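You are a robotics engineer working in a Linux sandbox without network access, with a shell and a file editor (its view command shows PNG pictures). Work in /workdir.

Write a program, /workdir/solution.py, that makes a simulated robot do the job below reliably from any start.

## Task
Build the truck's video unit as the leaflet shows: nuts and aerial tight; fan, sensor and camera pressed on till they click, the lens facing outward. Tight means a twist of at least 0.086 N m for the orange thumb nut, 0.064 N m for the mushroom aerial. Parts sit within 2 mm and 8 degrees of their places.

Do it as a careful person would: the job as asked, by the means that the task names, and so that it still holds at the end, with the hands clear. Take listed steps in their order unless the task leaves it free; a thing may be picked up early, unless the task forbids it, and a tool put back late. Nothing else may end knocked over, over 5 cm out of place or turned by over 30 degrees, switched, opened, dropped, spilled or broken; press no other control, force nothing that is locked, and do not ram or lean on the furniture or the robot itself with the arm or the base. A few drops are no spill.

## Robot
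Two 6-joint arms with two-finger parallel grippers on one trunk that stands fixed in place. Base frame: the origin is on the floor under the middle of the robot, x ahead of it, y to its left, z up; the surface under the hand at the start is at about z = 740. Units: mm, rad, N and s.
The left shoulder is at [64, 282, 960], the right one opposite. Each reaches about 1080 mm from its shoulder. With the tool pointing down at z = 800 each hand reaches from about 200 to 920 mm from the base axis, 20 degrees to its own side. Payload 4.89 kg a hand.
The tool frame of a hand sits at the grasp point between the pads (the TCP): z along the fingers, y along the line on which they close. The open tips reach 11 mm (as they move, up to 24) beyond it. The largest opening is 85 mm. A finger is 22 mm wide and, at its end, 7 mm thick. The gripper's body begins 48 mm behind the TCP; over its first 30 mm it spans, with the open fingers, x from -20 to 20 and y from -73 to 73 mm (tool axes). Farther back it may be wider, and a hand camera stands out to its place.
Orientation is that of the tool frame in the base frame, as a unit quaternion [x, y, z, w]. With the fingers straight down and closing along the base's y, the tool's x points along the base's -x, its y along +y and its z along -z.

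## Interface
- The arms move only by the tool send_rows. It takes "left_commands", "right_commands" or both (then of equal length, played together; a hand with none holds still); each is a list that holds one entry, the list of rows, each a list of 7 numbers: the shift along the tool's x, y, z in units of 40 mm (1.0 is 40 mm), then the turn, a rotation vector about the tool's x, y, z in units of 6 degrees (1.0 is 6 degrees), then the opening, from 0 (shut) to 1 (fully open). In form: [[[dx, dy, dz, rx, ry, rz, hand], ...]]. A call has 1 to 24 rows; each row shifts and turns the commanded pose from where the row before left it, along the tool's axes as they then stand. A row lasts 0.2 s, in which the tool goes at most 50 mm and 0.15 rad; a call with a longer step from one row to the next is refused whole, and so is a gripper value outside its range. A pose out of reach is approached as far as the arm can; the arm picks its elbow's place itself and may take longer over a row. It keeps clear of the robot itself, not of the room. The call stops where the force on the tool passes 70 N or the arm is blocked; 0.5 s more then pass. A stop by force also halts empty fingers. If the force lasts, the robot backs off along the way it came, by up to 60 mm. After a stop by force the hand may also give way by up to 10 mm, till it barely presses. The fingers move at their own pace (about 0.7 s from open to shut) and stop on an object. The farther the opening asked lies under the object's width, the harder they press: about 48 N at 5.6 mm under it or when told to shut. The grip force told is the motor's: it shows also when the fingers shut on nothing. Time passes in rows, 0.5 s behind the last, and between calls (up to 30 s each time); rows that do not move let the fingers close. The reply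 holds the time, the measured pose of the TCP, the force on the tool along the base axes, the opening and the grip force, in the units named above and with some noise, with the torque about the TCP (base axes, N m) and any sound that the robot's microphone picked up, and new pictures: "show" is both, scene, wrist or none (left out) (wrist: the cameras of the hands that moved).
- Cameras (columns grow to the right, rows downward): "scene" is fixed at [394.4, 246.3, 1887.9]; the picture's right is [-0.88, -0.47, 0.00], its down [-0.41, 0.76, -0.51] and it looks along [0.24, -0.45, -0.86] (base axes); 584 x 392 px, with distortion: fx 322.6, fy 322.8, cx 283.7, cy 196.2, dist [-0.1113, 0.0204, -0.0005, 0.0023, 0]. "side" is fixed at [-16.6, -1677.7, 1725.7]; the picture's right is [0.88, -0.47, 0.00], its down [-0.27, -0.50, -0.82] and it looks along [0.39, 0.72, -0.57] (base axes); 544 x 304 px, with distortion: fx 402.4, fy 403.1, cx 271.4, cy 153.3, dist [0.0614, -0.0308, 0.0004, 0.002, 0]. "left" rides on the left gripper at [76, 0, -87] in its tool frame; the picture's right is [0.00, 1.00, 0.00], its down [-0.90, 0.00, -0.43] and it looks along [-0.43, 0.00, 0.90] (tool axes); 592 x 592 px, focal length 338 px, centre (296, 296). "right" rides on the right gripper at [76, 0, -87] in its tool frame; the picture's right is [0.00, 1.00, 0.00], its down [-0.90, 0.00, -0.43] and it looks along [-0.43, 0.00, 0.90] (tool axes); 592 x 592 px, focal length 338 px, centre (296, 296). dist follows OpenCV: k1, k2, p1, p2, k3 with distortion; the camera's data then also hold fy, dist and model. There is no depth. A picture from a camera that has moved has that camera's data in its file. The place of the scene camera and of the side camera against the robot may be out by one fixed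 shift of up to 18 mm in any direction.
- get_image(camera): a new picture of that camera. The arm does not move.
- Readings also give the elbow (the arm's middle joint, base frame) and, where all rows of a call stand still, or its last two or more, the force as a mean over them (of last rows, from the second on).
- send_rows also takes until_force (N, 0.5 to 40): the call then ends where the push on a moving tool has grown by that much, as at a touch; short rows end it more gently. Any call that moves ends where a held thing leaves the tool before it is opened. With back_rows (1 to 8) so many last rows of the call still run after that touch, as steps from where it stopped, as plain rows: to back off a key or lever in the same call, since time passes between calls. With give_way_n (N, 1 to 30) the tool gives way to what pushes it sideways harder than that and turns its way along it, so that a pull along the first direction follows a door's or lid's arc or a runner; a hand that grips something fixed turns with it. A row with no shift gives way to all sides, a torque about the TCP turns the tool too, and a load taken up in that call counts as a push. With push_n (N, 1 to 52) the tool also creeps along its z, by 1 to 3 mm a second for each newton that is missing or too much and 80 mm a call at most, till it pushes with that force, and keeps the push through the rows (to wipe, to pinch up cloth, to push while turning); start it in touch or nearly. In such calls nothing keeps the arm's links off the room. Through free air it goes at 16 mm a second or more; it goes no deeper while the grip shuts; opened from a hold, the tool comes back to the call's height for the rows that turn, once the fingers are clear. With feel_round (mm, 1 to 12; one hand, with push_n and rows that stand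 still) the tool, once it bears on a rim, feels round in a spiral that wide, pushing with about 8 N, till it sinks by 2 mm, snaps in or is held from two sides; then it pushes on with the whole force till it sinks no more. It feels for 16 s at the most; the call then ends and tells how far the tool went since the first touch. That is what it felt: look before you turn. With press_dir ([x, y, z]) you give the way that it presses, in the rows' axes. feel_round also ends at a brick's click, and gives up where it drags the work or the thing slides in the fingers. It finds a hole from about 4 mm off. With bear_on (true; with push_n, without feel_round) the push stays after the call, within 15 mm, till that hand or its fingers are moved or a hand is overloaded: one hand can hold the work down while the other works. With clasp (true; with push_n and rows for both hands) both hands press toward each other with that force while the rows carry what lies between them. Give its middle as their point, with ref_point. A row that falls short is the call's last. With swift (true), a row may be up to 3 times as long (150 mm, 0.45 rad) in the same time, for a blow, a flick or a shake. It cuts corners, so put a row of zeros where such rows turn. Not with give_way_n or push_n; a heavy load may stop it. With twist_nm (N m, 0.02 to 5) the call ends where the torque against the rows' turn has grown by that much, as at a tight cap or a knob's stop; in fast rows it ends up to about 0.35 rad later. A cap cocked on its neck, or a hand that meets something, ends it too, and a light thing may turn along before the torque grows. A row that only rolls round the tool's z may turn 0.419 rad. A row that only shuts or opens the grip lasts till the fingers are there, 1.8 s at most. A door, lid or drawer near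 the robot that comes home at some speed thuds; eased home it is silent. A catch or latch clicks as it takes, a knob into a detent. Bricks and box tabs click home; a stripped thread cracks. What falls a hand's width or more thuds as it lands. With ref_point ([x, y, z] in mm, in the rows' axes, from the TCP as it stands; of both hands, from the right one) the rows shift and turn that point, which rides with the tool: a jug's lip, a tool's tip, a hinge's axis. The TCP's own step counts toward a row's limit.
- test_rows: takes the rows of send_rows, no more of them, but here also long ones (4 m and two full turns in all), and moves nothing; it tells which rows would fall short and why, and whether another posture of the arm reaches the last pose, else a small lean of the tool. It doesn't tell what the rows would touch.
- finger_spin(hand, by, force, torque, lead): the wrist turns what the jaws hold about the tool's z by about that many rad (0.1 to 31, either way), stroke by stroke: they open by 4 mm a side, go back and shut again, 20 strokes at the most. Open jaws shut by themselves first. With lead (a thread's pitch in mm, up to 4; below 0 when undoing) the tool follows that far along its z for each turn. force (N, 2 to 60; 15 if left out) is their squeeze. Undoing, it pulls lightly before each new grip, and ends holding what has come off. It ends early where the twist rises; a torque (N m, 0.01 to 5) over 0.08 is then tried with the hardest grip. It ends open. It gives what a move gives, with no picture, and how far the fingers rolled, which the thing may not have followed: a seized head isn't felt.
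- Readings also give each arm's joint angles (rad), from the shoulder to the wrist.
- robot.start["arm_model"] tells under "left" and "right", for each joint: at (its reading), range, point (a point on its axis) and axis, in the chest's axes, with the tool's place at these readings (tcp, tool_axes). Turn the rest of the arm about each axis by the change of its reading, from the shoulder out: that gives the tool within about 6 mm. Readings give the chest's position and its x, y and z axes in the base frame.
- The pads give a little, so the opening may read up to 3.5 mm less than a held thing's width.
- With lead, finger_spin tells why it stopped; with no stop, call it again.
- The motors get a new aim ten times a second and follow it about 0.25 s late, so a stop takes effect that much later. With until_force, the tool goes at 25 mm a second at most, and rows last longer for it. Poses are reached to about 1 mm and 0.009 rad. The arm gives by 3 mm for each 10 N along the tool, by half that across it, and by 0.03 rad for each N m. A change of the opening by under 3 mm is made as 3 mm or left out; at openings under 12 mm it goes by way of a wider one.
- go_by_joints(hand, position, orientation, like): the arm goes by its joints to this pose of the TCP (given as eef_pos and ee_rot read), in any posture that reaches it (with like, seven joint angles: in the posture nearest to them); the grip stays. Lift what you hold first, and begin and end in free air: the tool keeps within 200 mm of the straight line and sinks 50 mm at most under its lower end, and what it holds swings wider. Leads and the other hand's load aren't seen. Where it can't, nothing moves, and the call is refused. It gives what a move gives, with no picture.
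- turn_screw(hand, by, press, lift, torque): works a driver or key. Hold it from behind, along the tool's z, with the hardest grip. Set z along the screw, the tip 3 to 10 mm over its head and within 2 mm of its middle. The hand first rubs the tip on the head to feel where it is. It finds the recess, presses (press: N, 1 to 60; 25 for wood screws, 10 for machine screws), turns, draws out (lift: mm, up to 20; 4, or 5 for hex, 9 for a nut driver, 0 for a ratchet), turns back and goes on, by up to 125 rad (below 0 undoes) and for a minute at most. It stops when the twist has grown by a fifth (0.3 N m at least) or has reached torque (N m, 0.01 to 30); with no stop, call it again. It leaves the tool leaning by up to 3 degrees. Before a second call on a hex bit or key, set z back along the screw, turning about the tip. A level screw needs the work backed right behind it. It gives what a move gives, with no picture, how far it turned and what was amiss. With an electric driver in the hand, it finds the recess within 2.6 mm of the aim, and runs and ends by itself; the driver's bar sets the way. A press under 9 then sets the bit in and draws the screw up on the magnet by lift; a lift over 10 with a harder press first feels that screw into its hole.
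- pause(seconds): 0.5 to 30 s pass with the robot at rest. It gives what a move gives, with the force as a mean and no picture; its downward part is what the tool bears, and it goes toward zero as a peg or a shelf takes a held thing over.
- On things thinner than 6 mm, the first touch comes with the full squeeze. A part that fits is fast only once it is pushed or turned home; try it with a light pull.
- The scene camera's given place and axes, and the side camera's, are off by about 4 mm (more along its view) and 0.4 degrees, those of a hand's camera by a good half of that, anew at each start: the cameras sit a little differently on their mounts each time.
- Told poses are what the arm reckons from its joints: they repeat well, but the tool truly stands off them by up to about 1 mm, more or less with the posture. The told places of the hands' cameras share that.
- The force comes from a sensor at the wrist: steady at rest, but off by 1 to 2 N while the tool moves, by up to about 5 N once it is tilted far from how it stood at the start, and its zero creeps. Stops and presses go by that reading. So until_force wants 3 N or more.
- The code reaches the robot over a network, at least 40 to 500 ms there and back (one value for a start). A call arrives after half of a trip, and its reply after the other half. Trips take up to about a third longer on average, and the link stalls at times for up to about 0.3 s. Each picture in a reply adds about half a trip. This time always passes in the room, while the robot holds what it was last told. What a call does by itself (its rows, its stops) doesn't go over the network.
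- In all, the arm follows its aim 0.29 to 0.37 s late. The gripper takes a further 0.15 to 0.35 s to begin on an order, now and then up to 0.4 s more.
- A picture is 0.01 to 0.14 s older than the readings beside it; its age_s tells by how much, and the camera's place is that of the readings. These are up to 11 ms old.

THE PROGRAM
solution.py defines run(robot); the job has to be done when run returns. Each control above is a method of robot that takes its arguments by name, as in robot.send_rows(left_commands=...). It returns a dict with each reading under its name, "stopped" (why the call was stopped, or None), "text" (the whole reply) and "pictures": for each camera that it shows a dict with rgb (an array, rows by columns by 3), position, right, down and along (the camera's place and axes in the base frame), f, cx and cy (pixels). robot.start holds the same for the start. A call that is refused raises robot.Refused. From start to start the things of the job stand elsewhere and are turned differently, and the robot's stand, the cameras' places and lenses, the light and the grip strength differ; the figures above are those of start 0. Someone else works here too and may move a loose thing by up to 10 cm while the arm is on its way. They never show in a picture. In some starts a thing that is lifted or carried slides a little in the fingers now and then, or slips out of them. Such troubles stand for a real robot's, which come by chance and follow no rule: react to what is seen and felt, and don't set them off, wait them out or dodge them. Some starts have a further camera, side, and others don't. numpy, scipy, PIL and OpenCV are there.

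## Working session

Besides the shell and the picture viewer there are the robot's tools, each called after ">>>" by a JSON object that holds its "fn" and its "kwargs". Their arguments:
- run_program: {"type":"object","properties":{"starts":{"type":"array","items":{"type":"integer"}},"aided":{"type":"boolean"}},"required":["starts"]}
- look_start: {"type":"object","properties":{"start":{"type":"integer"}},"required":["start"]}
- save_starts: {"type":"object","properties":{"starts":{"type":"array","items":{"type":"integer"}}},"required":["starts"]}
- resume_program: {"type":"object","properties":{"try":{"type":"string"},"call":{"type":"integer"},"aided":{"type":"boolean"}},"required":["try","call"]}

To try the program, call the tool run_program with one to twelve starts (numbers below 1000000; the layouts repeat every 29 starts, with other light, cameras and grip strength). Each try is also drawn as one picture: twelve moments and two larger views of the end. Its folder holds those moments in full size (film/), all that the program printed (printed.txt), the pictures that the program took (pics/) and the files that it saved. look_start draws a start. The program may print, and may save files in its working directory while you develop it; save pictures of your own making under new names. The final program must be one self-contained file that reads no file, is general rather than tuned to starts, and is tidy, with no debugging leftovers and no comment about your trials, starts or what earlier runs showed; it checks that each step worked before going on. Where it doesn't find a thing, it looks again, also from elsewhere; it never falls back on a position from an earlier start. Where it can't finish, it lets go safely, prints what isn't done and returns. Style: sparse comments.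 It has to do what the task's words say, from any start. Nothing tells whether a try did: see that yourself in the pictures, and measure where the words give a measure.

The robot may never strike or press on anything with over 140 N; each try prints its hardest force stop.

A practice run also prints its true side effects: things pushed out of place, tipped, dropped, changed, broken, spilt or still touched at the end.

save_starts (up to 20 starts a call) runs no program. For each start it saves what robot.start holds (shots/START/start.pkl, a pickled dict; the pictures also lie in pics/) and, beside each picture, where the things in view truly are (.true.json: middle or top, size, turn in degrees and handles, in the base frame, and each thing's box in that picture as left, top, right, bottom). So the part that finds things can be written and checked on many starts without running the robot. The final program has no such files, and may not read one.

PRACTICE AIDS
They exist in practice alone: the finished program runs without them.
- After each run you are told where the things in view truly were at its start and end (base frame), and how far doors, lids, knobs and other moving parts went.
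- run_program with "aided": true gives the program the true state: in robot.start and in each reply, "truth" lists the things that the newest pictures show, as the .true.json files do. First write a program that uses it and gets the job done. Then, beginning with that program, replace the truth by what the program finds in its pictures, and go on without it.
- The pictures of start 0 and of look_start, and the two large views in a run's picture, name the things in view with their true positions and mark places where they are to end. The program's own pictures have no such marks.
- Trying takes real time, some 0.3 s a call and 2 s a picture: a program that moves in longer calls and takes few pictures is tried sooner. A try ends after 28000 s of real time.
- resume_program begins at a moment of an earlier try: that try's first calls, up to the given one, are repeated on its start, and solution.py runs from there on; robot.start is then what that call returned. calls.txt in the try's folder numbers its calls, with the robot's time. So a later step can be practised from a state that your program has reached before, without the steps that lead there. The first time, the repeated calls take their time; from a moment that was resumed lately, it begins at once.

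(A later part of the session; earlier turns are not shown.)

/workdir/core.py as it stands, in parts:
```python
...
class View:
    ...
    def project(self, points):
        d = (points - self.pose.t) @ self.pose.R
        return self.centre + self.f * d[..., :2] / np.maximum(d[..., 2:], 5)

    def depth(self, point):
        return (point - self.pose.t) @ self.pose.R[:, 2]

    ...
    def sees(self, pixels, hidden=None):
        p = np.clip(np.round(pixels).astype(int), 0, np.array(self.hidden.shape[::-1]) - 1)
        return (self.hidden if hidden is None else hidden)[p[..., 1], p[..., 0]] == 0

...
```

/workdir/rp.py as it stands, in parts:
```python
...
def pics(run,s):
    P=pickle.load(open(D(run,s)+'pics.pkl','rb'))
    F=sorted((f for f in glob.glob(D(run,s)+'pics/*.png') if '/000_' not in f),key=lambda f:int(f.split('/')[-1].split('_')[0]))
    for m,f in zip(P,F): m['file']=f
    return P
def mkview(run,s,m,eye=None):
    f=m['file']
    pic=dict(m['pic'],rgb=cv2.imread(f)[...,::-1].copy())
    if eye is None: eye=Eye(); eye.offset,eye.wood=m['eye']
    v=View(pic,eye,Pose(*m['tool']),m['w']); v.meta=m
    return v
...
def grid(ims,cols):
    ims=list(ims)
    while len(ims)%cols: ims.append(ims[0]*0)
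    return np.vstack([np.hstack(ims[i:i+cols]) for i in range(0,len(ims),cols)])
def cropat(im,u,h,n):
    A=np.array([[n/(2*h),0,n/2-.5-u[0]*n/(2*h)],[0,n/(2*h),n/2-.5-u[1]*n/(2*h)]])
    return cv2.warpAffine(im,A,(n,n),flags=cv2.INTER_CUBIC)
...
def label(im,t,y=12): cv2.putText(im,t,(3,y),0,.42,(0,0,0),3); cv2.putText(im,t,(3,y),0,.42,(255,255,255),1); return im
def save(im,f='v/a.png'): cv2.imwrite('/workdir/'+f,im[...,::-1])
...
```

>>> {"fn": "run_program", "kwargs": {"starts": [211,70,212,213,214,215,216,217,218,219,220,221]}}

```text
start 211: the program ran to its end; ended at 1357 s after 671 calls; force stops 0; side effects: none; picture: runs/023_start211/film.png
truly, at the start (base frame, mm): red grommet middle [577.0, -42.0, 751.0], turned -56.0 degrees; brass standoff middle [615.0, -164.0, 753.0], turned 41.0 degrees; red grommet middle [730.0, 294.0, 751.0], turned -51.0 degrees; brass standoff middle [761.0, -187.0, 753.0], turned 131.0 degrees; red grommet middle [533.0, 173.0, 745.0], turned -132.0 degrees; brass standoff middle [725.0, -97.0, 753.0], turned -95.0 degrees; red grommet middle [754.0, 183.0, 751.0], turned 78.0 degrees; brass standoff middle [767.0, 85.0, 753.0], turned 31.0 degrees; green power board middle [761.0, -35.0, 752.0], turned -29.0 degrees; purple transmitter board middle [635.0, -77.0, 756.0], turned -32.0 degrees; orange thumb nut middle [797.0, -146.0, 748.0], turned 95.0 degrees; orange thumb nut middle [681.0, 207.0, 754.0], turned 15.0 degrees; round fan middle [775.0, 288.0, 751.0], turned -17.0 degrees; white camera middle [603.0, 162.0, 760.0], turned -125.0 degrees; yellow position sensor middle [577.0, 69.0, 753.0], turned 110.0 degrees; mushroom aerial middle [688.0, -142.0, 755.0], turned 156.0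 degrees
truly, at the end (base frame, mm): red grommet middle [643.0, 32.0, 756.0], turned -112.0 degrees; brass standoff middle [683.0, 32.0, 770.0], turned 40.0 degrees; red grommet middle [683.0, 32.0, 756.0], turned 24.0 degrees; brass standoff middle [643.0, 32.0, 770.0], turned -95.0 degrees; brass standoff middle [643.0, 72.0, 770.0], turned 24.0 degrees; green power board middle [662.0, 52.0, 767.0], turned -90.0 degrees; purple transmitter board middle [663.0, 52.0, 787.0], turned -90.0 degrees; orange thumb nut middle [683.0, 32.0, 789.0], turned -108.0 degrees; orange thumb nut middle [643.0, 72.0, 789.0], turned 43.0 degrees; round fan middle [663.0, 52.0, 795.0], turned -41.0 degrees; white camera middle [663.0, 115.0, 765.0], turned -89.0 degrees; yellow position sensor middle [646.0, -6.0, 758.0], turned 146.0 degrees; mushroom aerial middle [680.0, -10.0, 789.0], turned -71.0 degrees; caddy middle [582.0, 417.0, 757.0], turned -90.0 degrees; folded club t-shirt middle [601.0, -328.0, 771.0], turned -89.0 degrees; folded club t-shirt middle [599.0, -336.0, 750.0], turned -91.0 degrees
the fingers did not get the standoff; trying again
placed 16 t 1357 cpu 49

start 70: the program ran to its end; ended at 1309 s after 686 calls; force stops 0; side effects: none; picture: runs/023_start70/film.png
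truly, at the start (base frame, mm): red grommet middle [712.0, 107.0, 751.0], turned 25.0 degrees; red grommet middle [640.0, -26.0, 746.0], turned -85.0 degrees; brass standoff middle [865.0, -4.0, 753.0], turned 113.0 degrees; red grommet middle [705.0, -29.0, 751.0], turned -94.0 degrees; brass standoff middle [633.0, -112.0, 747.0], turned -134.0 degrees; red grommet middle [670.0, 185.0, 751.0], turned 93.0 degrees; brass standoff middle [723.0, -190.0, 753.0], turned -178.0 degrees; green power board middle [728.0, 202.0, 752.0], turned -27.0 degrees; purple transmitter board middle [638.0, 49.0, 754.0], turned 49.0 degrees; orange thumb nut middle [866.0, 323.0, 748.0], turned -168.0 degrees; orange thumb nut middle [868.0, 240.0, 754.0], turned 77.0 degrees; round fan middle [840.0, 180.0, 751.0], turned -90.0 degrees; white camera middle [635.0, 176.0, 754.0], turned 105.0 degrees; yellow position sensor middle [868.0, -163.0, 753.0], turned -161.0 degrees; mushroom aerial middle [846.0, -48.0, 756.0], turned 145.0 degrees; folded club t-shirt middle [701.0, -328.0, 771.0], turned -89.0 degrees
truly, at the end (base frame, mm): red grommet middle [786.0, 36.0, 756.0], turned 176.0 degrees; green power board middle [766.0, 56.0, 767.0], turned -89.0 degrees; purple transmitter board middle [766.0, 56.0, 787.0], turned -90.0 degrees; orange thumb nut middle [746.0, 76.0, 789.0], turned -150.0 degrees; orange thumb nut middle [786.0, 36.0, 789.0], turned 73.0 degrees; round fan middle [766.0, 56.0, 795.0], turned -115.0 degrees; white camera middle [766.0, 119.0, 765.0], turned -89.0 degrees; yellow position sensor middle [749.0, -2.0, 758.0], turned -74.0 degrees; mushroom aerial middle [783.0, -6.0, 789.0], turned -72.0 degrees; caddy middle [682.0, 417.0, 757.0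], turned -90.0 degrees; folded club t-shirt middle [701.0, -328.0, 771.0], turned -89.0 degrees; folded club t-shirt middle [699.0, -336.0, 750.0], turned -91.0 degrees
the fingers did not get the grommet; trying again
placed 16 t 1309 cpu 55

start 212: the program ran to its end; ended at 1554 s after 653 calls; force stops 0; side effects: none; picture: runs/023_start212/film.png
truly, at the start (base frame, mm): red grommet middle [587.0, 174.0, 745.0], turned -98.0 degrees; brass standoff middle [809.0, 127.0, 753.0], turned -14.0 degrees; red grommet middle [717.0, 154.0, 751.0], turned -40.0 degrees; brass standoff middle [764.0, -191.0, 753.0], turned 135.0 degrees; red grommet middle [752.0, 182.0, 751.0], turned 144.0 degrees; brass standoff middle [611.0, -18.0, 753.0], turned -24.0 degrees; red grommet middle [844.0, 108.0, 745.0], turned 169.0 degrees; brass standoff middle [581.0, -163.0, 747.0], turned -62.0 degrees; green power board middle [599.0, 65.0, 752.0], turned 20.0 degrees; purple transmitter board middle [695.0, -136.0, 756.0], turned -23.0 degrees; orange thumb nut middle [676.0, 171.0, 754.0], turned 136.0 degrees; orange thumb nut middle [689.0, 224.0, 754.0], turned 83.0 degrees; round fan middle [582.0, 239.0, 745.0], turned 162.0 degrees; white camera middle [758.0, 282.0, 760.0], turned 6.0 degrees; yellow position sensor middle [581.0, -109.0, 747.0], turned 29.0 degrees; mushroom aerial middle [811.0, -12.0, 753.0], turned -1.0 degrees
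truly, at the end (base frame, mm): red grommet middle [698.0, 37.0, 756.0], turned -48.0 degrees; brass standoff middle [698.0, 38.0, 770.0], turned -87.0 degrees; green power board middle [718.0, 58.0, 767.0], turned -90.0 degrees; purple transmitter board middle [718.0, 57.0, 787.0], turned -90.0 degrees; orange thumb nut middle [698.0, 77.0, 789.0], turned 40.0 degrees; orange thumb nut middle [739.0, 38.0, 789.0], turned 102.0 degrees; round fan middle [718.0, 57.0, 795.0], turned -83.0 degrees; white camera middle [718.0, 121.0, 765.0], turned -90.0 degrees; yellow position sensor middle [702.0, -1.0, 758.0], turned -111.0 degrees; mushroom aerial middle [736.0, -4.0, 789.0], turned 79.0 degrees; caddy middle [632.0, 417.0, 757.0], turned -90.0 degrees; folded club t-shirt middle [651.0, -328.0, 771.0], turned -89.0 degrees; folded club t-shirt middle [649.0, -336.0, 750.0], turned -91.0 degrees
placed 16 t 1554 cpu 44

start 213: the program ran to its end; ended at 2407 s after 1427 calls; force stops 0; side effects: none; picture: runs/023_start213/film.png
truly, at the start (base frame, mm): red grommet middle [701.0, 175.0, 751.0], turned -49.0 degrees; brass standoff middle [619.0, -159.0, 753.0], turned 1.0 degrees; red grommet middle [484.0, 62.0, 745.0], turned -166.0 degrees; brass standoff middle [536.0, -145.0, 753.0], turned 26.0 degrees; red grommet middle [510.0, -12.0, 751.0], turned -176.0 degrees; brass standoff middle [694.0, -192.0, 753.0], turned 138.0 degrees; red grommet middle [670.0, 134.0, 751.0], turned 130.0 degrees; brass standoff middle [493.0, -54.0, 745.0], turned -90.0 degrees; green power board middle [487.0, 220.0, 751.0], turned 15.0 degrees; purple transmitter board middle [681.0, -110.0, 756.0], turned 82.0 degrees; orange thumb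 nut middle [548.0, 77.0, 754.0], turned 114.0 degrees; orange thumb nut middle [695.0, 223.0, 754.0], turned 63.0 degrees; round fan middle [580.0, 236.0, 751.0], turned 107.0 degrees; white camera middle [572.0, 287.0, 760.0], turned 27.0 degrees; yellow position sensor middle [722.0, -20.0, 753.0], turned -70.0 degrees; mushroom aerial middle [680.0, 40.0, 755.0], turned 153.0 degrees
truly, at the end (base frame, mm): red grommet middle [635.0, 35.0, 756.0], turned -65.0 degrees; brass standoff middle [619.0, -159.0, 753.0], turned 1.0 degrees; red grommet middle [635.0, 76.0, 756.0], turned -164.0 degrees; brass standoff middle [536.0, -145.0, 753.0], turned 26.0 degrees; red grommet middle [595.0, 36.0, 756.0], turned 30.0 degrees; brass standoff middle [694.0, -192.0, 753.0], turned 138.0 degrees; red grommet middle [595.0, 75.0, 756.0], turned -162.0 degrees; green power board middle [619.0, 8.0, 776.0], turned -69.0 degrees; purple transmitter board middle [681.0, -110.0, 756.0], turned 83.0 degrees; orange thumb nut middle [548.0, 77.0, 754.0], turned 114.0 degrees; orange thumb nut middle [695.0, 222.0, 754.0], turned 63.0 degrees; round fan middle [580.0, 236.0, 751.0], turned 107.0 degrees; white camera middle [572.0, 287.0, 760.0], turned 27.0 degrees; yellow position sensor middle [722.0, -20.0, 753.0], turned -70.0 degrees; mushroom aerial middle [679.0, 40.0, 755.0], turned 153.0 degrees; roof mount middle [615.0, 55.0, 768.0], turned -90.0 degrees
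the part slipped out of the fingers; trying again
the part slipped out of the fingers; trying again
no green board was found; trying again
no green board was found; trying again
no green board was found; trying again
no green board was found; trying again
no green board was found; trying again
no green board was found; trying again
ows]}, **options))['stopped']
                        ~~~~~~~~~~~~~~~~~~~~^^^^^^^^^^^^^^^^^^^^^^^^^^^^^^^^^^^^^^^^^^^^^^^^
  File "solution.py", line 1680, in call
    if s.t > CAP: raise KeyboardInterrupt('time cap')
                  ^^^^^^^^^^^^^^^^^^^^^^^^^^^^^^^^^^^
KeyboardInterrupt: time cap

placed 4 t 2406 cpu 441

start 214: the program ran to its end; ended at 1504 s after 775 calls; force stops 0; side effects: none; picture: runs/023_start214/film.png
truly, at the start (base frame, mm): red grommet middle [639.0, 121.0, 745.0], turned 112.0 degrees; brass standoff middle [824.0, 113.0, 753.0], turned 63.0 degrees; red grommet middle [835.0, 7.0, 751.0], turned -26.0 degrees; brass standoff middle [711.0, 85.0, 753.0], turned 1.0 degrees; red grommet middle [642.0, 200.0, 746.0], turned 91.0 degrees; brass standoff middle [631.0, -107.0, 747.0], turned -157.0 degrees; red grommet middle [843.0, 258.0, 751.0], turned -114.0 degrees; brass standoff middle [711.0, -11.0, 753.0], turned 125.0 degrees; green power board middle [782.0, 219.0, 752.0], turned -176.0 degrees; purple transmitter board middle [826.0, -81.0, 756.0], turned 116.0 degrees; orange thumb nut middle [634.0, -12.0, 748.0], turned -26.0 degrees; orange thumb nut middle [655.0, 159.0, 754.0], turned -143.0 degrees; round fan middle [839.0, 74.0, 751.0], turned 15.0 degrees; white camera middle [767.0, 300.0, 760.0], turned 31.0 degrees; yellow position sensor middle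 [899.0, -104.0, 747.0], turned -94.0 degrees; mushroom aerial middle [683.0, 37.0, 755.0], turned -45.0 degrees
truly, at the end (base frame, mm): red grommet middle [742.0, 74.0, 756.0], turned 114.0 degrees; brass standoff middle [742.0, 74.0, 770.0], turned 31.0 degrees; red grommet middle [782.0, 34.0, 756.0], turned -44.0 degrees; red grommet middle [782.0, 74.0, 756.0], turned -93.0 degrees; brass standoff middle [782.0, 75.0, 770.0], turned 25.0 degrees; green power board middle [762.0, 54.0, 767.0], turned -90.0 degrees; purple transmitter board middle [762.0, 54.0, 787.0], turned -89.0 degrees; orange thumb nut middle [742.0, 74.0, 789.0], turned 153.0 degrees; orange thumb nut middle [782.0, 34.0, 789.0], turned 16.0 degrees; round fan middle [762.0, 54.0, 795.0], turned -1.0 degrees; white camera middle [762.0, 117.0, 765.0], turned -88.0 degrees; yellow position sensor middle [746.0, -4.0, 758.0], turned -51.0 degrees; mushroom aerial middle [780.0, -8.0, 789.0], turned -110.0 degrees; caddy middle [682.0, 417.0, 757.0], turned -90.0 degrees; folded club t-shirt middle [701.0, -328.0, 771.0], turned -89.0 degrees; folded club t-shirt middle [699.0, -336.0, 750.0], turned -91.0 degrees
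the fingers did not get the standoff; trying again
the fingers did not get the nut; trying again
the fingers met something over the nut; trying again
placed 16 t 1504 cpu 62

start 215: the program ran to its end; ended at 1547 s after 732 calls; force stops 0; side effects: none; picture: runs/023_start215/film.png
truly, at the start (base frame, mm): red grommet middle [712.0, 107.0, 751.0], turned 25.0 degrees; brass standoff middle [890.0, 26.0, 745.0], turned 93.0 degrees; red grommet middle [640.0, -26.0, 746.0], turned -85.0 degrees; brass standoff middle [865.0, -4.0, 753.0], turned 113.0 degrees; red grommet middle [705.0, -29.0, 751.0], turned -94.0 degrees; brass standoff middle [633.0, -112.0, 747.0], turned -134.0 degrees; red grommet middle [670.0, 185.0, 751.0], turned 93.0 degrees; brass standoff middle [723.0, -190.0, 753.0], turned -178.0 degrees; green power board middle [728.0, 202.0, 752.0], turned -27.0 degrees; purple transmitter board middle [638.0, 49.0, 754.0], turned 49.0 degrees; orange thumb nut middle [866.0, 323.0, 748.0], turned -168.0 degrees; orange thumb nut middle [868.0, 240.0, 754.0], turned 77.0 degrees; round fan middle [840.0, 180.0, 751.0], turned -90.0 degrees; white camera middle [635.0, 176.0, 754.0], turned 105.0 degrees; yellow position sensor middle [868.0, -163.0, 753.0], turned -161.0 degrees; mushroom aerial middle [846.0, -48.0, 756.0], turned 145.0 degrees
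truly, at the end (base frame, mm): green power board middle [764.0, 56.0, 767.0], turned -90.0 degrees; purple transmitter board middle [764.0, 56.0, 787.0], turned -90.0 degrees; orange thumb nut middle [744.0, 76.0, 789.0], turned -136.0 degrees; orange thumb nut middle [784.0, 36.0, 789.0], turned 80.0 degrees; round fan middle [764.0, 56.0, 795.0], turned -111.0 degrees; white camera middle [764.0, 119.0, 765.0], turned -90.0 degrees; yellow position sensor middle [747.0, -2.0, 758.0], turned -87.0 degrees; mushroom aerial middle [781.0, -6.0, 789.0], turned -72.0 degrees; caddy middle [682.0, 417.0, 757.0], turned -90.0 degrees; folded club t-shirt middle [701.0, -328.0, 771.0], turned -89.0 degrees; folded club t-shirt middle [699.0, -336.0, 750.0], turned -91.0 degrees
the part slipped out of the fingers; trying again
placed 16 t 1547 cpu 51

start 216: the program ran to its end; ended at 1548 s after 680 calls; force stops 0; side effects: none; picture: runs/023_start216/film.png
truly, at the start (base frame, mm): red grommet middle [759.0, 119.0, 751.0], turned -51.0 degrees; brass standoff middle [788.0, -66.0, 747.0], turned 142.0 degrees; red grommet middle [584.0, -65.0, 751.0], turned -30.0 degrees; red grommet middle [767.0, 251.0, 751.0], turned -120.0 degrees; brass standoff middle [561.0, 108.0, 753.0], turned -64.0 degrees; red grommet middle [765.0, 297.0, 751.0], turned 96.0 degrees; brass standoff middle [787.0, -194.0, 747.0], turned 155.0 degrees; green power board middle [662.0, 201.0, 752.0], turned 8.0 degrees; purple transmitter board middle [644.0, -158.0, 756.0], turned -115.0 degrees; orange thumb nut middle [676.0, -44.0, 754.0], turned 103.0 degrees; orange thumb nut middle [655.0, 258.0, 754.0], turned 167.0 degrees; round fan middle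 [555.0, -7.0, 751.0], turned -55.0 degrees; white camera middle [750.0, 47.0, 760.0], turned 88.0 degrees; yellow position sensor middle [548.0, -104.0, 751.0], turned -3.0 degrees; mushroom aerial middle [764.0, -136.0, 752.0], turned -78.0 degrees; folded club t-shirt middle [601.0, -328.0, 771.0], turned -89.0 degrees
truly, at the end (base frame, mm): green power board middle [666.0, 55.0, 767.0], turned -90.0 degrees; purple transmitter board middle [665.0, 56.0, 787.0], turned -90.0 degrees; orange thumb nut middle [686.0, 36.0, 789.0], turned -145.0 degrees; orange thumb nut middle [646.0, 75.0, 789.0], turned 46.0 degrees; round fan middle [665.0, 56.0, 795.0], turned -70.0 degrees; white camera middle [666.0, 119.0, 765.0], turned -90.0 degrees; yellow position sensor middle [649.0, -3.0, 758.0], turned 19.0 degrees; mushroom aerial middle [683.0, -6.0, 789.0], turned -40.0 degrees; caddy middle [582.0, 417.0, 757.0], turned -90.0 degrees; folded club t-shirt middle [601.0, -328.0, 771.0], turned -89.0 degrees; folded club t-shirt middle [599.0, -336.0, 750.0], turned -91.0 degrees; stopwatch middle [721.0, 437.0, 748.0], turned -82.0 degrees; transponder middle [715.0, 360.0, 748.0], turned -102.0 degrees
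placed 16 t 1548 cpu 52

start 217: the program ran to its end; ended at 1606 s after 834 calls; force stops 0; side effects: none; picture: runs/023_start217/film.png
truly, at the start (base frame, mm): red grommet middle [818.0, 229.0, 751.0], turned -176.0 degrees; brass standoff middle [638.0, -4.0, 747.0], turned -109.0 degrees; red grommet middle [701.0, -9.0, 751.0], turned -132.0 degrees; brass standoff middle [643.0, -92.0, 747.0], turned 169.0 degrees; red grommet middle [660.0, 134.0, 751.0], turned -123.0 degrees; brass standoff middle [811.0, -171.0, 753.0], turned 4.0 degrees; red grommet middle [854.0, -27.0, 751.0], turned -171.0 degrees; brass standoff middle [898.0, -50.0, 747.0], turned -72.0 degrees; green power board middle [753.0, 285.0, 752.0], turned -178.0 degrees; purple transmitter board middle [879.0, -99.0, 756.0], turned 0.0 degrees; orange thumb nut middle [889.0, -187.0, 748.0], turned -14.0 degrees; orange thumb nut middle [655.0, 65.0, 754.0], turned 9.0 degrees; round fan middle [841.0, 58.0, 751.0], turned 110.0 degrees; white camera middle [702.0, 104.0, 760.0], turned 119.0 degrees; yellow position sensor middle [786.0, -102.0, 753.0], turned 30.0 degrees; mushroom aerial middle [893.0, 36.0, 753.0], turned 70.0 degrees
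truly, at the end (base frame, mm): red grommet middle [787.0, 33.0, 756.0], turned -156.0 degrees; brass standoff middle [747.0, 33.0, 770.0], turned -57.0 degrees; red grommet middle [746.0, 33.0, 756.0], turned 161.0 degrees; green power board middle [767.0, 52.0, 767.0], turned -90.0 degrees; purple transmitter board middle [767.0, 52.0, 787.0], turned -90.0 degrees; orange thumb nut middle [787.0, 33.0, 789.0], turned -106.0 degrees; orange thumb nut middle [747.0, 73.0, 789.0], turned 79.0 degrees; round fan middle [767.0, 52.0, 795.0], turned 88.0 degrees; white camera middle [767.0, 116.0, 765.0], turned -90.0 degrees; yellow position sensor middle [750.0, -5.0, 758.0], turned 59.0 degrees; mushroom aerial middle [784.0, -9.0, 789.0], turned 76.0 degrees; caddy middle [682.0, 417.0, 757.0], turned -90.0 degrees; folded club t-shirt middle [701.0, -328.0, 771.0], turned -89.0 degrees; folded club t-shirt middle [699.0, -336.0, 750.0], turned -91.0 degrees
the fingers did not get the grommet; trying again
placed 16 t 1606 cpu 111

start 218: the program ran to its end; ended at 1317 s after 695 calls; force stops 0; side effects: none; picture: runs/023_start218/film.png
truly, at the start (base frame, mm): red grommet middle [770.0, 288.0, 751.0], turned 117.0 degrees; brass standoff middle [598.0, 156.0, 753.0], turned -16.0 degrees; red grommet middle [773.0, 121.0, 751.0], turned 71.0 degrees; brass standoff middle [583.0, 114.0, 753.0], turned 38.0 degrees; red grommet middle [620.0, -107.0, 751.0], turned 68.0 degrees; brass standoff middle [597.0, 48.0, 753.0], turned 114.0 degrees; red grommet middle [728.0, -75.0, 751.0], turned -8.0 degrees; brass standoff middle [604.0, -10.0, 753.0], turned -41.0 degrees; green power board middle [656.0, 245.0, 752.0],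 turned 171.0 degrees; purple transmitter board middle [531.0, -31.0, 753.0], turned 172.0 degrees; orange thumb nut middle [562.0, 48.0, 754.0], turned 165.0 degrees; orange thumb nut middle [734.0, 284.0, 754.0], turned -41.0 degrees; round fan middle [543.0, 178.0, 749.0], turned 121.0 degrees; white camera middle [787.0, 249.0, 758.0], turned -57.0 degrees; yellow position sensor middle [788.0, -112.0, 750.0], turned 176.0 degrees; mushroom aerial middle [749.0, 5.0, 755.0], turned -91.0 degrees
truly, at the end (base frame, mm): red grommet middle [645.0, 32.0, 756.0], turned 116.0 degrees; brass standoff middle [645.0, 32.0, 770.0], turned -147.0 degrees; green power board middle [665.0, 52.0, 767.0], turned -90.0 degrees; purple transmitter board middle [665.0, 52.0, 787.0], turned -90.0 degrees; orange thumb nut middle [645.0, 72.0, 789.0], turned 39.0 degrees; orange thumb nut middle [685.0, 32.0, 789.0], turned 61.0 degrees; round fan middle [665.0, 52.0, 795.0], turned 62.0 degrees; white camera middle [665.0, 115.0, 765.0], turned -90.0 degrees; yellow position sensor middle [648.0, -6.0, 758.0], turned -141.0 degrees; mushroom aerial middle [682.0, -10.0, 789.0], turned 108.0 degrees; caddy middle [582.0, 417.0, 757.0], turned -90.0 degrees; folded club t-shirt middle [601.0, -328.0, 771.0], turned -89.0 degrees; folded club t-shirt middle [599.0, -336.0, 750.0], turned -91.0 degrees; stopwatch middle [721.0, 437.0, 748.0], turned -82.0 degrees; transponder middle [715.0, 360.0, 748.0], turned -102.0 degrees
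the part slipped out of the fingers; trying again
placed 16 t 1317 cpu 39

start 219: the program ran to its end; ended at 1533 s after 740 calls; force stops 0; side effects: none; picture: runs/023_start219/film.png
truly, at the start (base frame, mm): red grommet middle [816.0, 240.0, 751.0], turned 164.0 degrees; brass standoff middle [706.0, -81.0, 753.0], turned -147.0 degrees; red grommet middle [638.0, 306.0, 745.0], turned 45.0 degrees; brass standoff middle [635.0, 239.0, 747.0], turned -46.0 degrees; red grommet middle [822.0, -103.0, 751.0], turned 73.0 degrees; brass standoff middle [859.0, -172.0, 753.0], turned -96.0 degrees; red grommet middle [631.0, -132.0, 745.0], turned 92.0 degrees; brass standoff middle [642.0, 28.0, 745.0], turned -89.0 degrees; green power board middle [876.0, 171.0, 752.0], turned 71.0 degrees; purple transmitter board middle [718.0, -143.0, 756.0], turned -76.0 degrees; orange thumb nut middle [660.0, 125.0, 754.0], turned -26.0 degrees; orange thumb nut middle [855.0, 251.0, 754.0], turned 42.0 degrees; round fan middle [880.0, -36.0, 751.0], turned 44.0 degrees; white camera middle [749.0, 316.0, 761.0], turned 90.0 degrees; yellow position sensor middle [805.0, -168.0, 753.0], turned -144.0 degrees; mushroom aerial middle [695.0, 20.0, 755.0], turned 68.0 degrees
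truly, at the end (base frame, mm): red grommet middle [787.0, 35.0, 756.0], turned 62.0 degrees; green power board middle [767.0, 55.0, 767.0], turned -90.0 degrees; purple transmitter board middle [766.0, 55.0, 787.0], turned -90.0 degrees; orange thumb nut middle [747.0, 75.0, 789.0], turned 28.0 degrees; orange thumb nut middle [787.0, 35.0, 789.0], turned 79.0 degrees; round fan middle [766.0, 55.0, 795.0], turned 20.0 degrees; white camera middle [767.0, 118.0, 765.0], turned -90.0 degrees; yellow position sensor middle [750.0, -3.0, 758.0], turned -112.0 degrees; mushroom aerial middle [784.0, -7.0, 789.0], turned -103.0 degrees; caddy middle [682.0, 418.0, 757.0], turned -89.0 degrees; folded club t-shirt middle [701.0, -328.0, 771.0], turned -89.0 degrees; folded club t-shirt middle [699.0, -336.0, 750.0], turned -91.0 degrees
the fingers did not get the sensor; trying again
placed 16 t 1533 cpu 42

start 220: the program ran to its end; ended at 1394 s after 689 calls; force stops 0; side effects: none; picture: runs/023_start220/film.png
truly, at the start (base frame, mm): red grommet middle [432.0, 178.0, 745.0], turned 110.0 degrees; brass standoff middle [577.0, -136.0, 753.0], turned -18.0 degrees; red grommet middle [437.0, 60.0, 745.0], turned 68.0 degrees; brass standoff middle [610.0, -68.0, 753.0], turned 121.0 degrees; red grommet middle [623.0, -14.0, 751.0], turned 92.0 degrees; brass standoff middle [646.0, -67.0, 753.0], turned -105.0 degrees; red grommet middle [459.0, 263.0, 751.0], turned 138.0 degrees; brass standoff middle [664.0, 10.0, 753.0], turned 177.0 degrees; green power board middle [544.0, 193.0, 752.0], turned -90.0 degrees; purple transmitter board middle [565.0, -80.0, 756.0], turned -90.0 degrees; orange thumb nut middle [580.0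, -185.0, 754.0], turned 38.0 degrees; orange thumb nut middle [509.0, 90.0, 754.0], turned 112.0 degrees; round fan middle [670.0, 175.0, 751.0], turned 149.0 degrees; white camera middle [543.0, 251.0, 760.0], turned 130.0 degrees; yellow position sensor middle [629.0, -119.0, 753.0], turned 41.0 degrees; mushroom aerial middle [501.0, 32.0, 756.0], turned -119.0 degrees
truly, at the end (base frame, mm): green power board middle [564.0, 56.0, 767.0], turned -90.0 degrees; purple transmitter board middle [564.0, 57.0, 787.0], turned -90.0 degrees; orange thumb nut middle [544.0, 76.0, 789.0], turned 152.0 degrees; orange thumb nut middle [584.0, 36.0, 789.0], turned 70.0 degrees; round fan middle [564.0, 57.0, 795.0], turned 128.0 degrees; white camera middle [564.0, 119.0, 765.0], turned -90.0 degrees; yellow position sensor middle [547.0, -2.0, 758.0], turned 109.0 degrees; mushroom aerial middle [581.0, -6.0, 789.0], turned -70.0 degrees; folded club t-shirt middle [501.0, -328.0, 771.0], turned -89.0 degrees; caddy middle [482.0, 417.0, 757.0], turned -90.0 degrees; folded club t-shirt middle [499.0, -336.0, 750.0], turned -91.0 degrees; stopwatch middle [621.0, 437.0, 748.0], turned -82.0 degrees; transponder middle [615.0, 360.0, 748.0], turned -102.0 degrees; thermometer middle [699.0, 360.0, 749.0], turned -84.0 degrees
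the fingers did not get the grommet; trying again
placed 16 t 1394 cpu 51

start 221: the program ran to its end; ended at 1488 s after 704 calls; force stops 0; side effects: none; picture: runs/023_start221/film.png
truly, at the start (base frame, mm): red grommet middle [627.0, 289.0, 751.0], turned -4.0 degrees; brass standoff middle [617.0, -42.0, 753.0], turned 142.0 degrees; red grommet middle [551.0, 152.0, 751.0], turned -170.0 degrees; brass standoff middle [639.0, -191.0, 753.0], turned 13.0 degrees; red grommet middle [621.0, 216.0, 751.0], turned 127.0 degrees; brass standoff middle [444.0, -44.0, 747.0], turned -47.0 degrees; red grommet middle [695.0, 127.0, 745.0], turned 123.0 degrees; brass standoff middle [440.0, -180.0, 747.0], turned 130.0 degrees; green power board middle [555.0, 248.0, 752.0], turned 164.0 degrees; purple transmitter board middle [473.0, 18.0, 756.0], turned -65.0 degrees; orange thumb nut middle [670.0, -44.0, 754.0], turned -89.0 degrees; orange thumb nut middle [667.0, -11.0, 754.0], turned -174.0 degrees; round fan middle [447.0, 87.0, 750.0], turned -161.0 degrees; white camera middle [688.0, 180.0, 758.0], turned -41.0 degrees; yellow position sensor middle [620.0, -100.0, 753.0], turned -81.0 degrees; mushroom aerial middle [455.0, -106.0, 752.0], turned 163.0 degrees
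truly, at the end (base frame, mm): green power board middle [565.0, 54.0, 767.0], turned -90.0 degrees; purple transmitter board middle [566.0, 54.0, 787.0], turned -90.0 degrees; orange thumb nut middle [545.0, 74.0, 789.0], turned 135.0 degrees; orange thumb nut middle [586.0, 34.0, 789.0], turned -142.0 degrees; round fan middle [566.0, 54.0, 795.0], turned 166.0 degrees; white camera middle [565.0, 117.0, 765.0], turned -89.0 degrees; yellow position sensor middle [549.0, -4.0, 758.0], turned -47.0 degrees; mushroom aerial middle [583.0, -8.0, 789.0], turned -172.0 degrees; folded club t-shirt middle [501.0, -328.0, 771.0], turned -89.0 degrees; caddy middle [482.0, 417.0, 757.0], turned -90.0 degrees; folded club t-shirt middle [499.0, -336.0, 750.0], turned -91.0 degrees; stopwatch middle [621.0, 437.0, 748.0], turned -82.0 degrees; transponder middle [615.0, 360.0, 748.0], turned -102.0 degrees; thermometer middle [699.0, 360.0, 749.0], turned -84.0 degrees; tachometer middle [710.0, 435.0, 749.0], turned -95.0 degrees
a standoff no longer shows on its stud; trying again
placed 16 t 1488 cpu 65
```

```bash
cd /workdir && python summ.py 023 213 221 | cut -c1-900; cat lg.sh; grep -n "slipped\|CHECKPOINT" runs/023_start213/log.txt | head -30
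```

```text
023_start213 0:^27.3 push -0.4 | 1:^-0.2 | 2:^-0.3 | 3:^!the part slipped out of the fingers! SEARCH sl ^10.1 | 4:^!the part slipped out of the fingers! SEARCH SEARCH SEARCH SEARCH SEARCH SEARCH SEARCH SEARCH !no green board was found! SEARCH SEARCH SEARCH SEARCH SEARCH SEARCH SEARCH SEARCH !no green board was found! SEARCH SEARCH SEARCH SEARCH SEARCH SEARCH SEARCH SEARCH !no green board was found! SEARCH SEARCH SEARCH SEARCH SEARCH SEARCH SEARCH SEARCH !no green board was found! SEARCH SEARCH SEARCH SEARCH SEARCH SEARCH SEARCH SEARCH !no green board was found! SEARCH SEARCH SEARCH SEARCH SEARCH SEARCH SEARCH SEARCH !no green board was found! SEARCH SEARCH SEARCH SEARCH
023_start221 0:aside ^-0.1 | 1:^37.9 push -0.7 | 2:^0.1 | 3:^1.6 | 4:^8.8 | 5:^11.3 | 6:^11.5 | 7:aside ^11.8 | 8:aside ^11.8 | 9:^n !a standoff no longer shows on its stud! | 8:aside | 9:^25.6 | 10:sl ^31.7 r17 r16 r2 r0 | 11:sl ^30.8 r17 r16 r2 r0 | 12:^40.6 press [snap 30] | 13:^1.3 press [snap 30] | 14:^1.4 press [snap 30] | 15:sl ^6.8 r15 r0
#!/bin/bash
# lg.sh RUN START FROM TO
sed -n "${3:-1},${4:-99999}p" runs/${1}_start${2}/log.txt | grep -v "> height\|find_parts\|> inspect\|> check_\|> plan_grasp\|> let_go\|> take\|> close_on\|> seat_for\|> free_place\|picture\|> locate\|< thread_on\|> fetch" | sed -E 's/(left|right) joints allow[^]]*\]//; s/the force on the tool changed by as much.*got/TOUCH/; s/\(left hand\)//; s/; the commanded pose is now the measured one/ SYNC/; s/^ +//; s/  +/ /g' | cut -c1-${W:-230}
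54:CHECKPOINT call 66 step 0 t104 cpu 13
114:CHECKPOINT call 92 step 1 t151 cpu 14
171:CHECKPOINT call 117 step 2 t191 cpu 15
232:CHECKPOINT call 146 step 3 t236 cpu 17
259:!!! TROUBLE the part slipped out of the fingers
263:CHECKPOINT call 160 step 3 t257 cpu 18
348:CHECKPOINT call 204 step 4 t330 cpu 20
375:!!! TROUBLE the part slipped out of the fingers
379:CHECKPOINT call 218 step 4 t357 cpu 22
584:CHECKPOINT call 405 step 4 t674 cpu 95
791:CHECKPOINT call 594 step 4 t1000 cpu 163
996:CHECKPOINT call 781 step 4 t1323 cpu 230
1203:CHECKPOINT call 970 step 4 t1635 cpu 288
1408:CHECKPOINT call 1157 step 4 t1941 cpu 345
1615:CHECKPOINT call 1346 step 4 t2273 cpu 417
```

View /workdir/runs/023_start213/film.png

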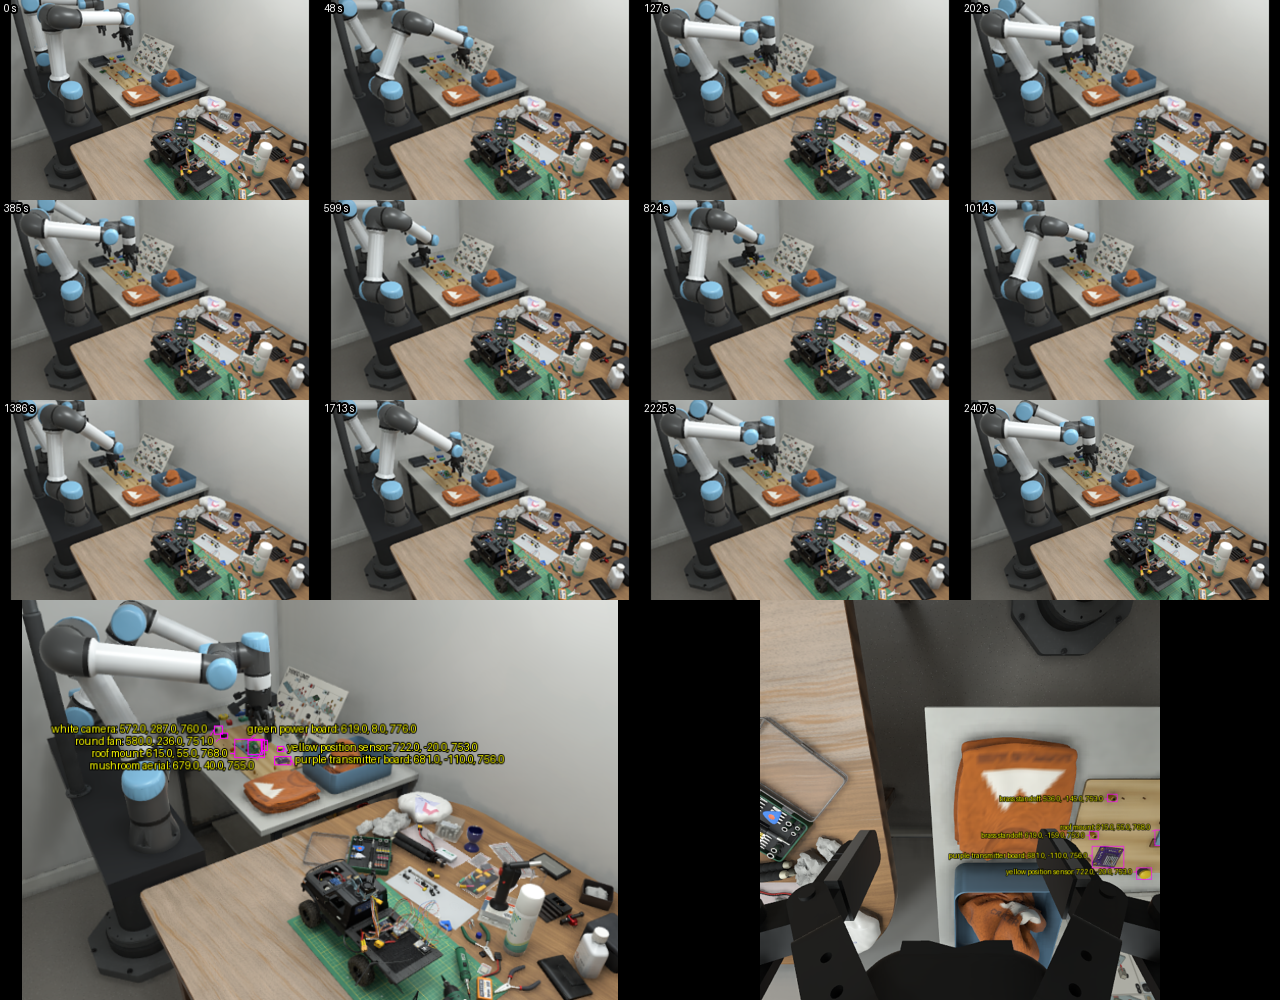

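```bash
cd /workdir && ./lg.sh 023 213 348 410; cat > a3.py <<'EOF'
from rp import *
P=pics('023',213); c=np.array([619,8,776.])
ims=[]
for m in P:
    n=int(m['file'].split('/')[-1].split('_')[0])
    if n<212: continue
    v=mkview('023',213,m)
    d=np.linalg.norm(v.pose.t-c)
    if d<240 and v.sees(v.project(c)[None])[0] and len(ims)<10:
        ims.append(label(cropat(v.rgb,v.project(c),55*338/v.depth(c),320).copy(),'%d %d'%(n,d)))
save(grid(ims,5))
EOF
python a3.py
```

```text
CHECKPOINT call 204 step 4 t330 cpu 20
> install []
#205 t333.4 left=11 -> [555.6, 221.4, 847.7] F[0.3, 0.1, -0.5] w85.1 
#208 t336.9 left=2 -> [487.4, 191.3, 846.3] F[-0.4, -0.2, -0.1] w85.1 
> note 
< note [<green board 487.7 220.6 750.4 ax[-0.12 -0. 0.99] s0.40 low740.2>, <fan 581.0 236.5 751.7 ax[-0. -0. 1.] s0.32 low746.2>, <camera 576.6 289.0 760.2 ax[-0. 0. 1.] s0.29 low746.2>]
< inspect [<green board 487.7 220.6 750.4 ax[-0.12 -0. 0.99] s0.40 low740.2>]
< locate <green board 487.7 220.6 750.4 ax[-0.12 -0. 0.99] s0.40 low740.2>
< plan_grasp G(P(485.1 220.6 771.9|z[ 0.12 0. -0.99] h-165) w18 cost3.6 risk0.0)
#211 t343.5 left=3 -> [482.9, 220.5, 834.7] F[0.0, 0.1, -0.2] w25.6 
#212 t344.8 left=1 -> [483.0, 220.2, 790.0] F[0.2, 0.5, -0.2] w25.6 
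#213 t347.0 left=6 until_force=4 -> [484.2, 220.4, 773.1] F[0.0, 0.9, 0.0] w25.6 
#214 t348.6 left=1 -> [485.2, 219.9, 772.9] F[0.0, 0.9, 0.1] w17.9 
< close_on <green board 0.1 -0.0 22.6 ax[-0. 0. -1.] s0.00 low16.1>
> thread_on [Step('green board', 0, 0, 10, 10, 30, 40)]
< seat_for [P(0.0 0.0 10.0|z[0. 0. 1.] h0), 0]
#215 t350.4 left=3 -> [484.6, 220.2, 840.0] F[0.1, 0.5, -0.7] w17.9 
#216 t354.5 left=14 -> [615.3, 16.6, 837.2] F[-0.1, 0.6, -0.3] w0.0 stopped in row 14: the held thing left the tool SYNC
!!! TROUBLE the part slipped out of the fingers
> recover []
#217 t356.1 left=1 -> [615.3, 16.7, 837.2] F[-0.3, 0.6, -0.2] w8.0 
#218 t357.4 left=1 -> [615.3, 16.6, 837.2] F[-0.2, 0.5, -0.2] w8.0 
CHECKPOINT call 218 step 4 t357 cpu 22
> install []
> search [green board]
#219 t360.8 left=11 -> [605.6, -29.1, 891.5] F[-0.1, 0.3, -0.1] w85.1 
#222 t364.5 left=3 -> [685.3, 61.3, 891.4] F[0.1, 0.2, -0.3] w85.1 
> note 
< note [<aerial 679.1 41.6 756.1 ax[0.67 0.74 0.06] s0.27 low746.2>, <sensor 722.2 -19.7 753.2 ax[ 0. -0. 1.] s0.22 low746.2>, <nut 548.3 78.4 754.2 ax[0.92 0.39 0. ] s0.38 low746.2>, <nut 698.0 227.1 749.3 ax[ 0.86 -0.5 0.06] s0.
#225 t371.9 left=6 -> [663.4, 7.9, 871.7] F[0.0, 0.6, 0.1] w85.1 
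#228 t375.2 left=2 -> [594.5, 34.6, 872.0] F[-0.3, 0.2, -0.1] w85.1 
> fallen_on_mount [[View, View], green board, [<aerial 679.2 41.4 756.1 ax[0.67 0.74 0.07] s0.25 low746.5>, <nut 547.8 78.3 755.2 ax[0.92 0.4 0.06] s0.42 low746.8>, <aerial 679.1 41.6 756.1 ax[0.67 0.74 0.06] s0.27 low746.2>, <sen
< fallen_on_mount []
> note 
< note [<aerial 679.2 41.4 756.1 ax[0.67 0.74 0.06] s0.25 low746.2>, <nut 547.6 78.1 754.2 ax[0.92 0.4 0. ] s0.43 low746.2>]
< inspect []
> search [green board]
#231 t380.2 left=6 -> [545.2, 75.7, 891.9] F[0.0, -0.3, -0.4] w85.1 
#234 t384.0 left=4 -> [545.2, 226.3, 891.3] F[0.2, 0.2, -0.2] w85.1 
#237 t387.6 left=3 -> [545.0, 355.3, 891.5] F[0.1, -0.4, -0.1] w85.1 
#240 t391.1 left=3 -> [675.1, 355.5, 891.5] F[-0.4, -0.2, 0.4] w85.1 
#243 t394.7 left=3 -> [675.1, 225.0, 891.2] F[-0.4, 0.0, 0.3] w85.1 
```

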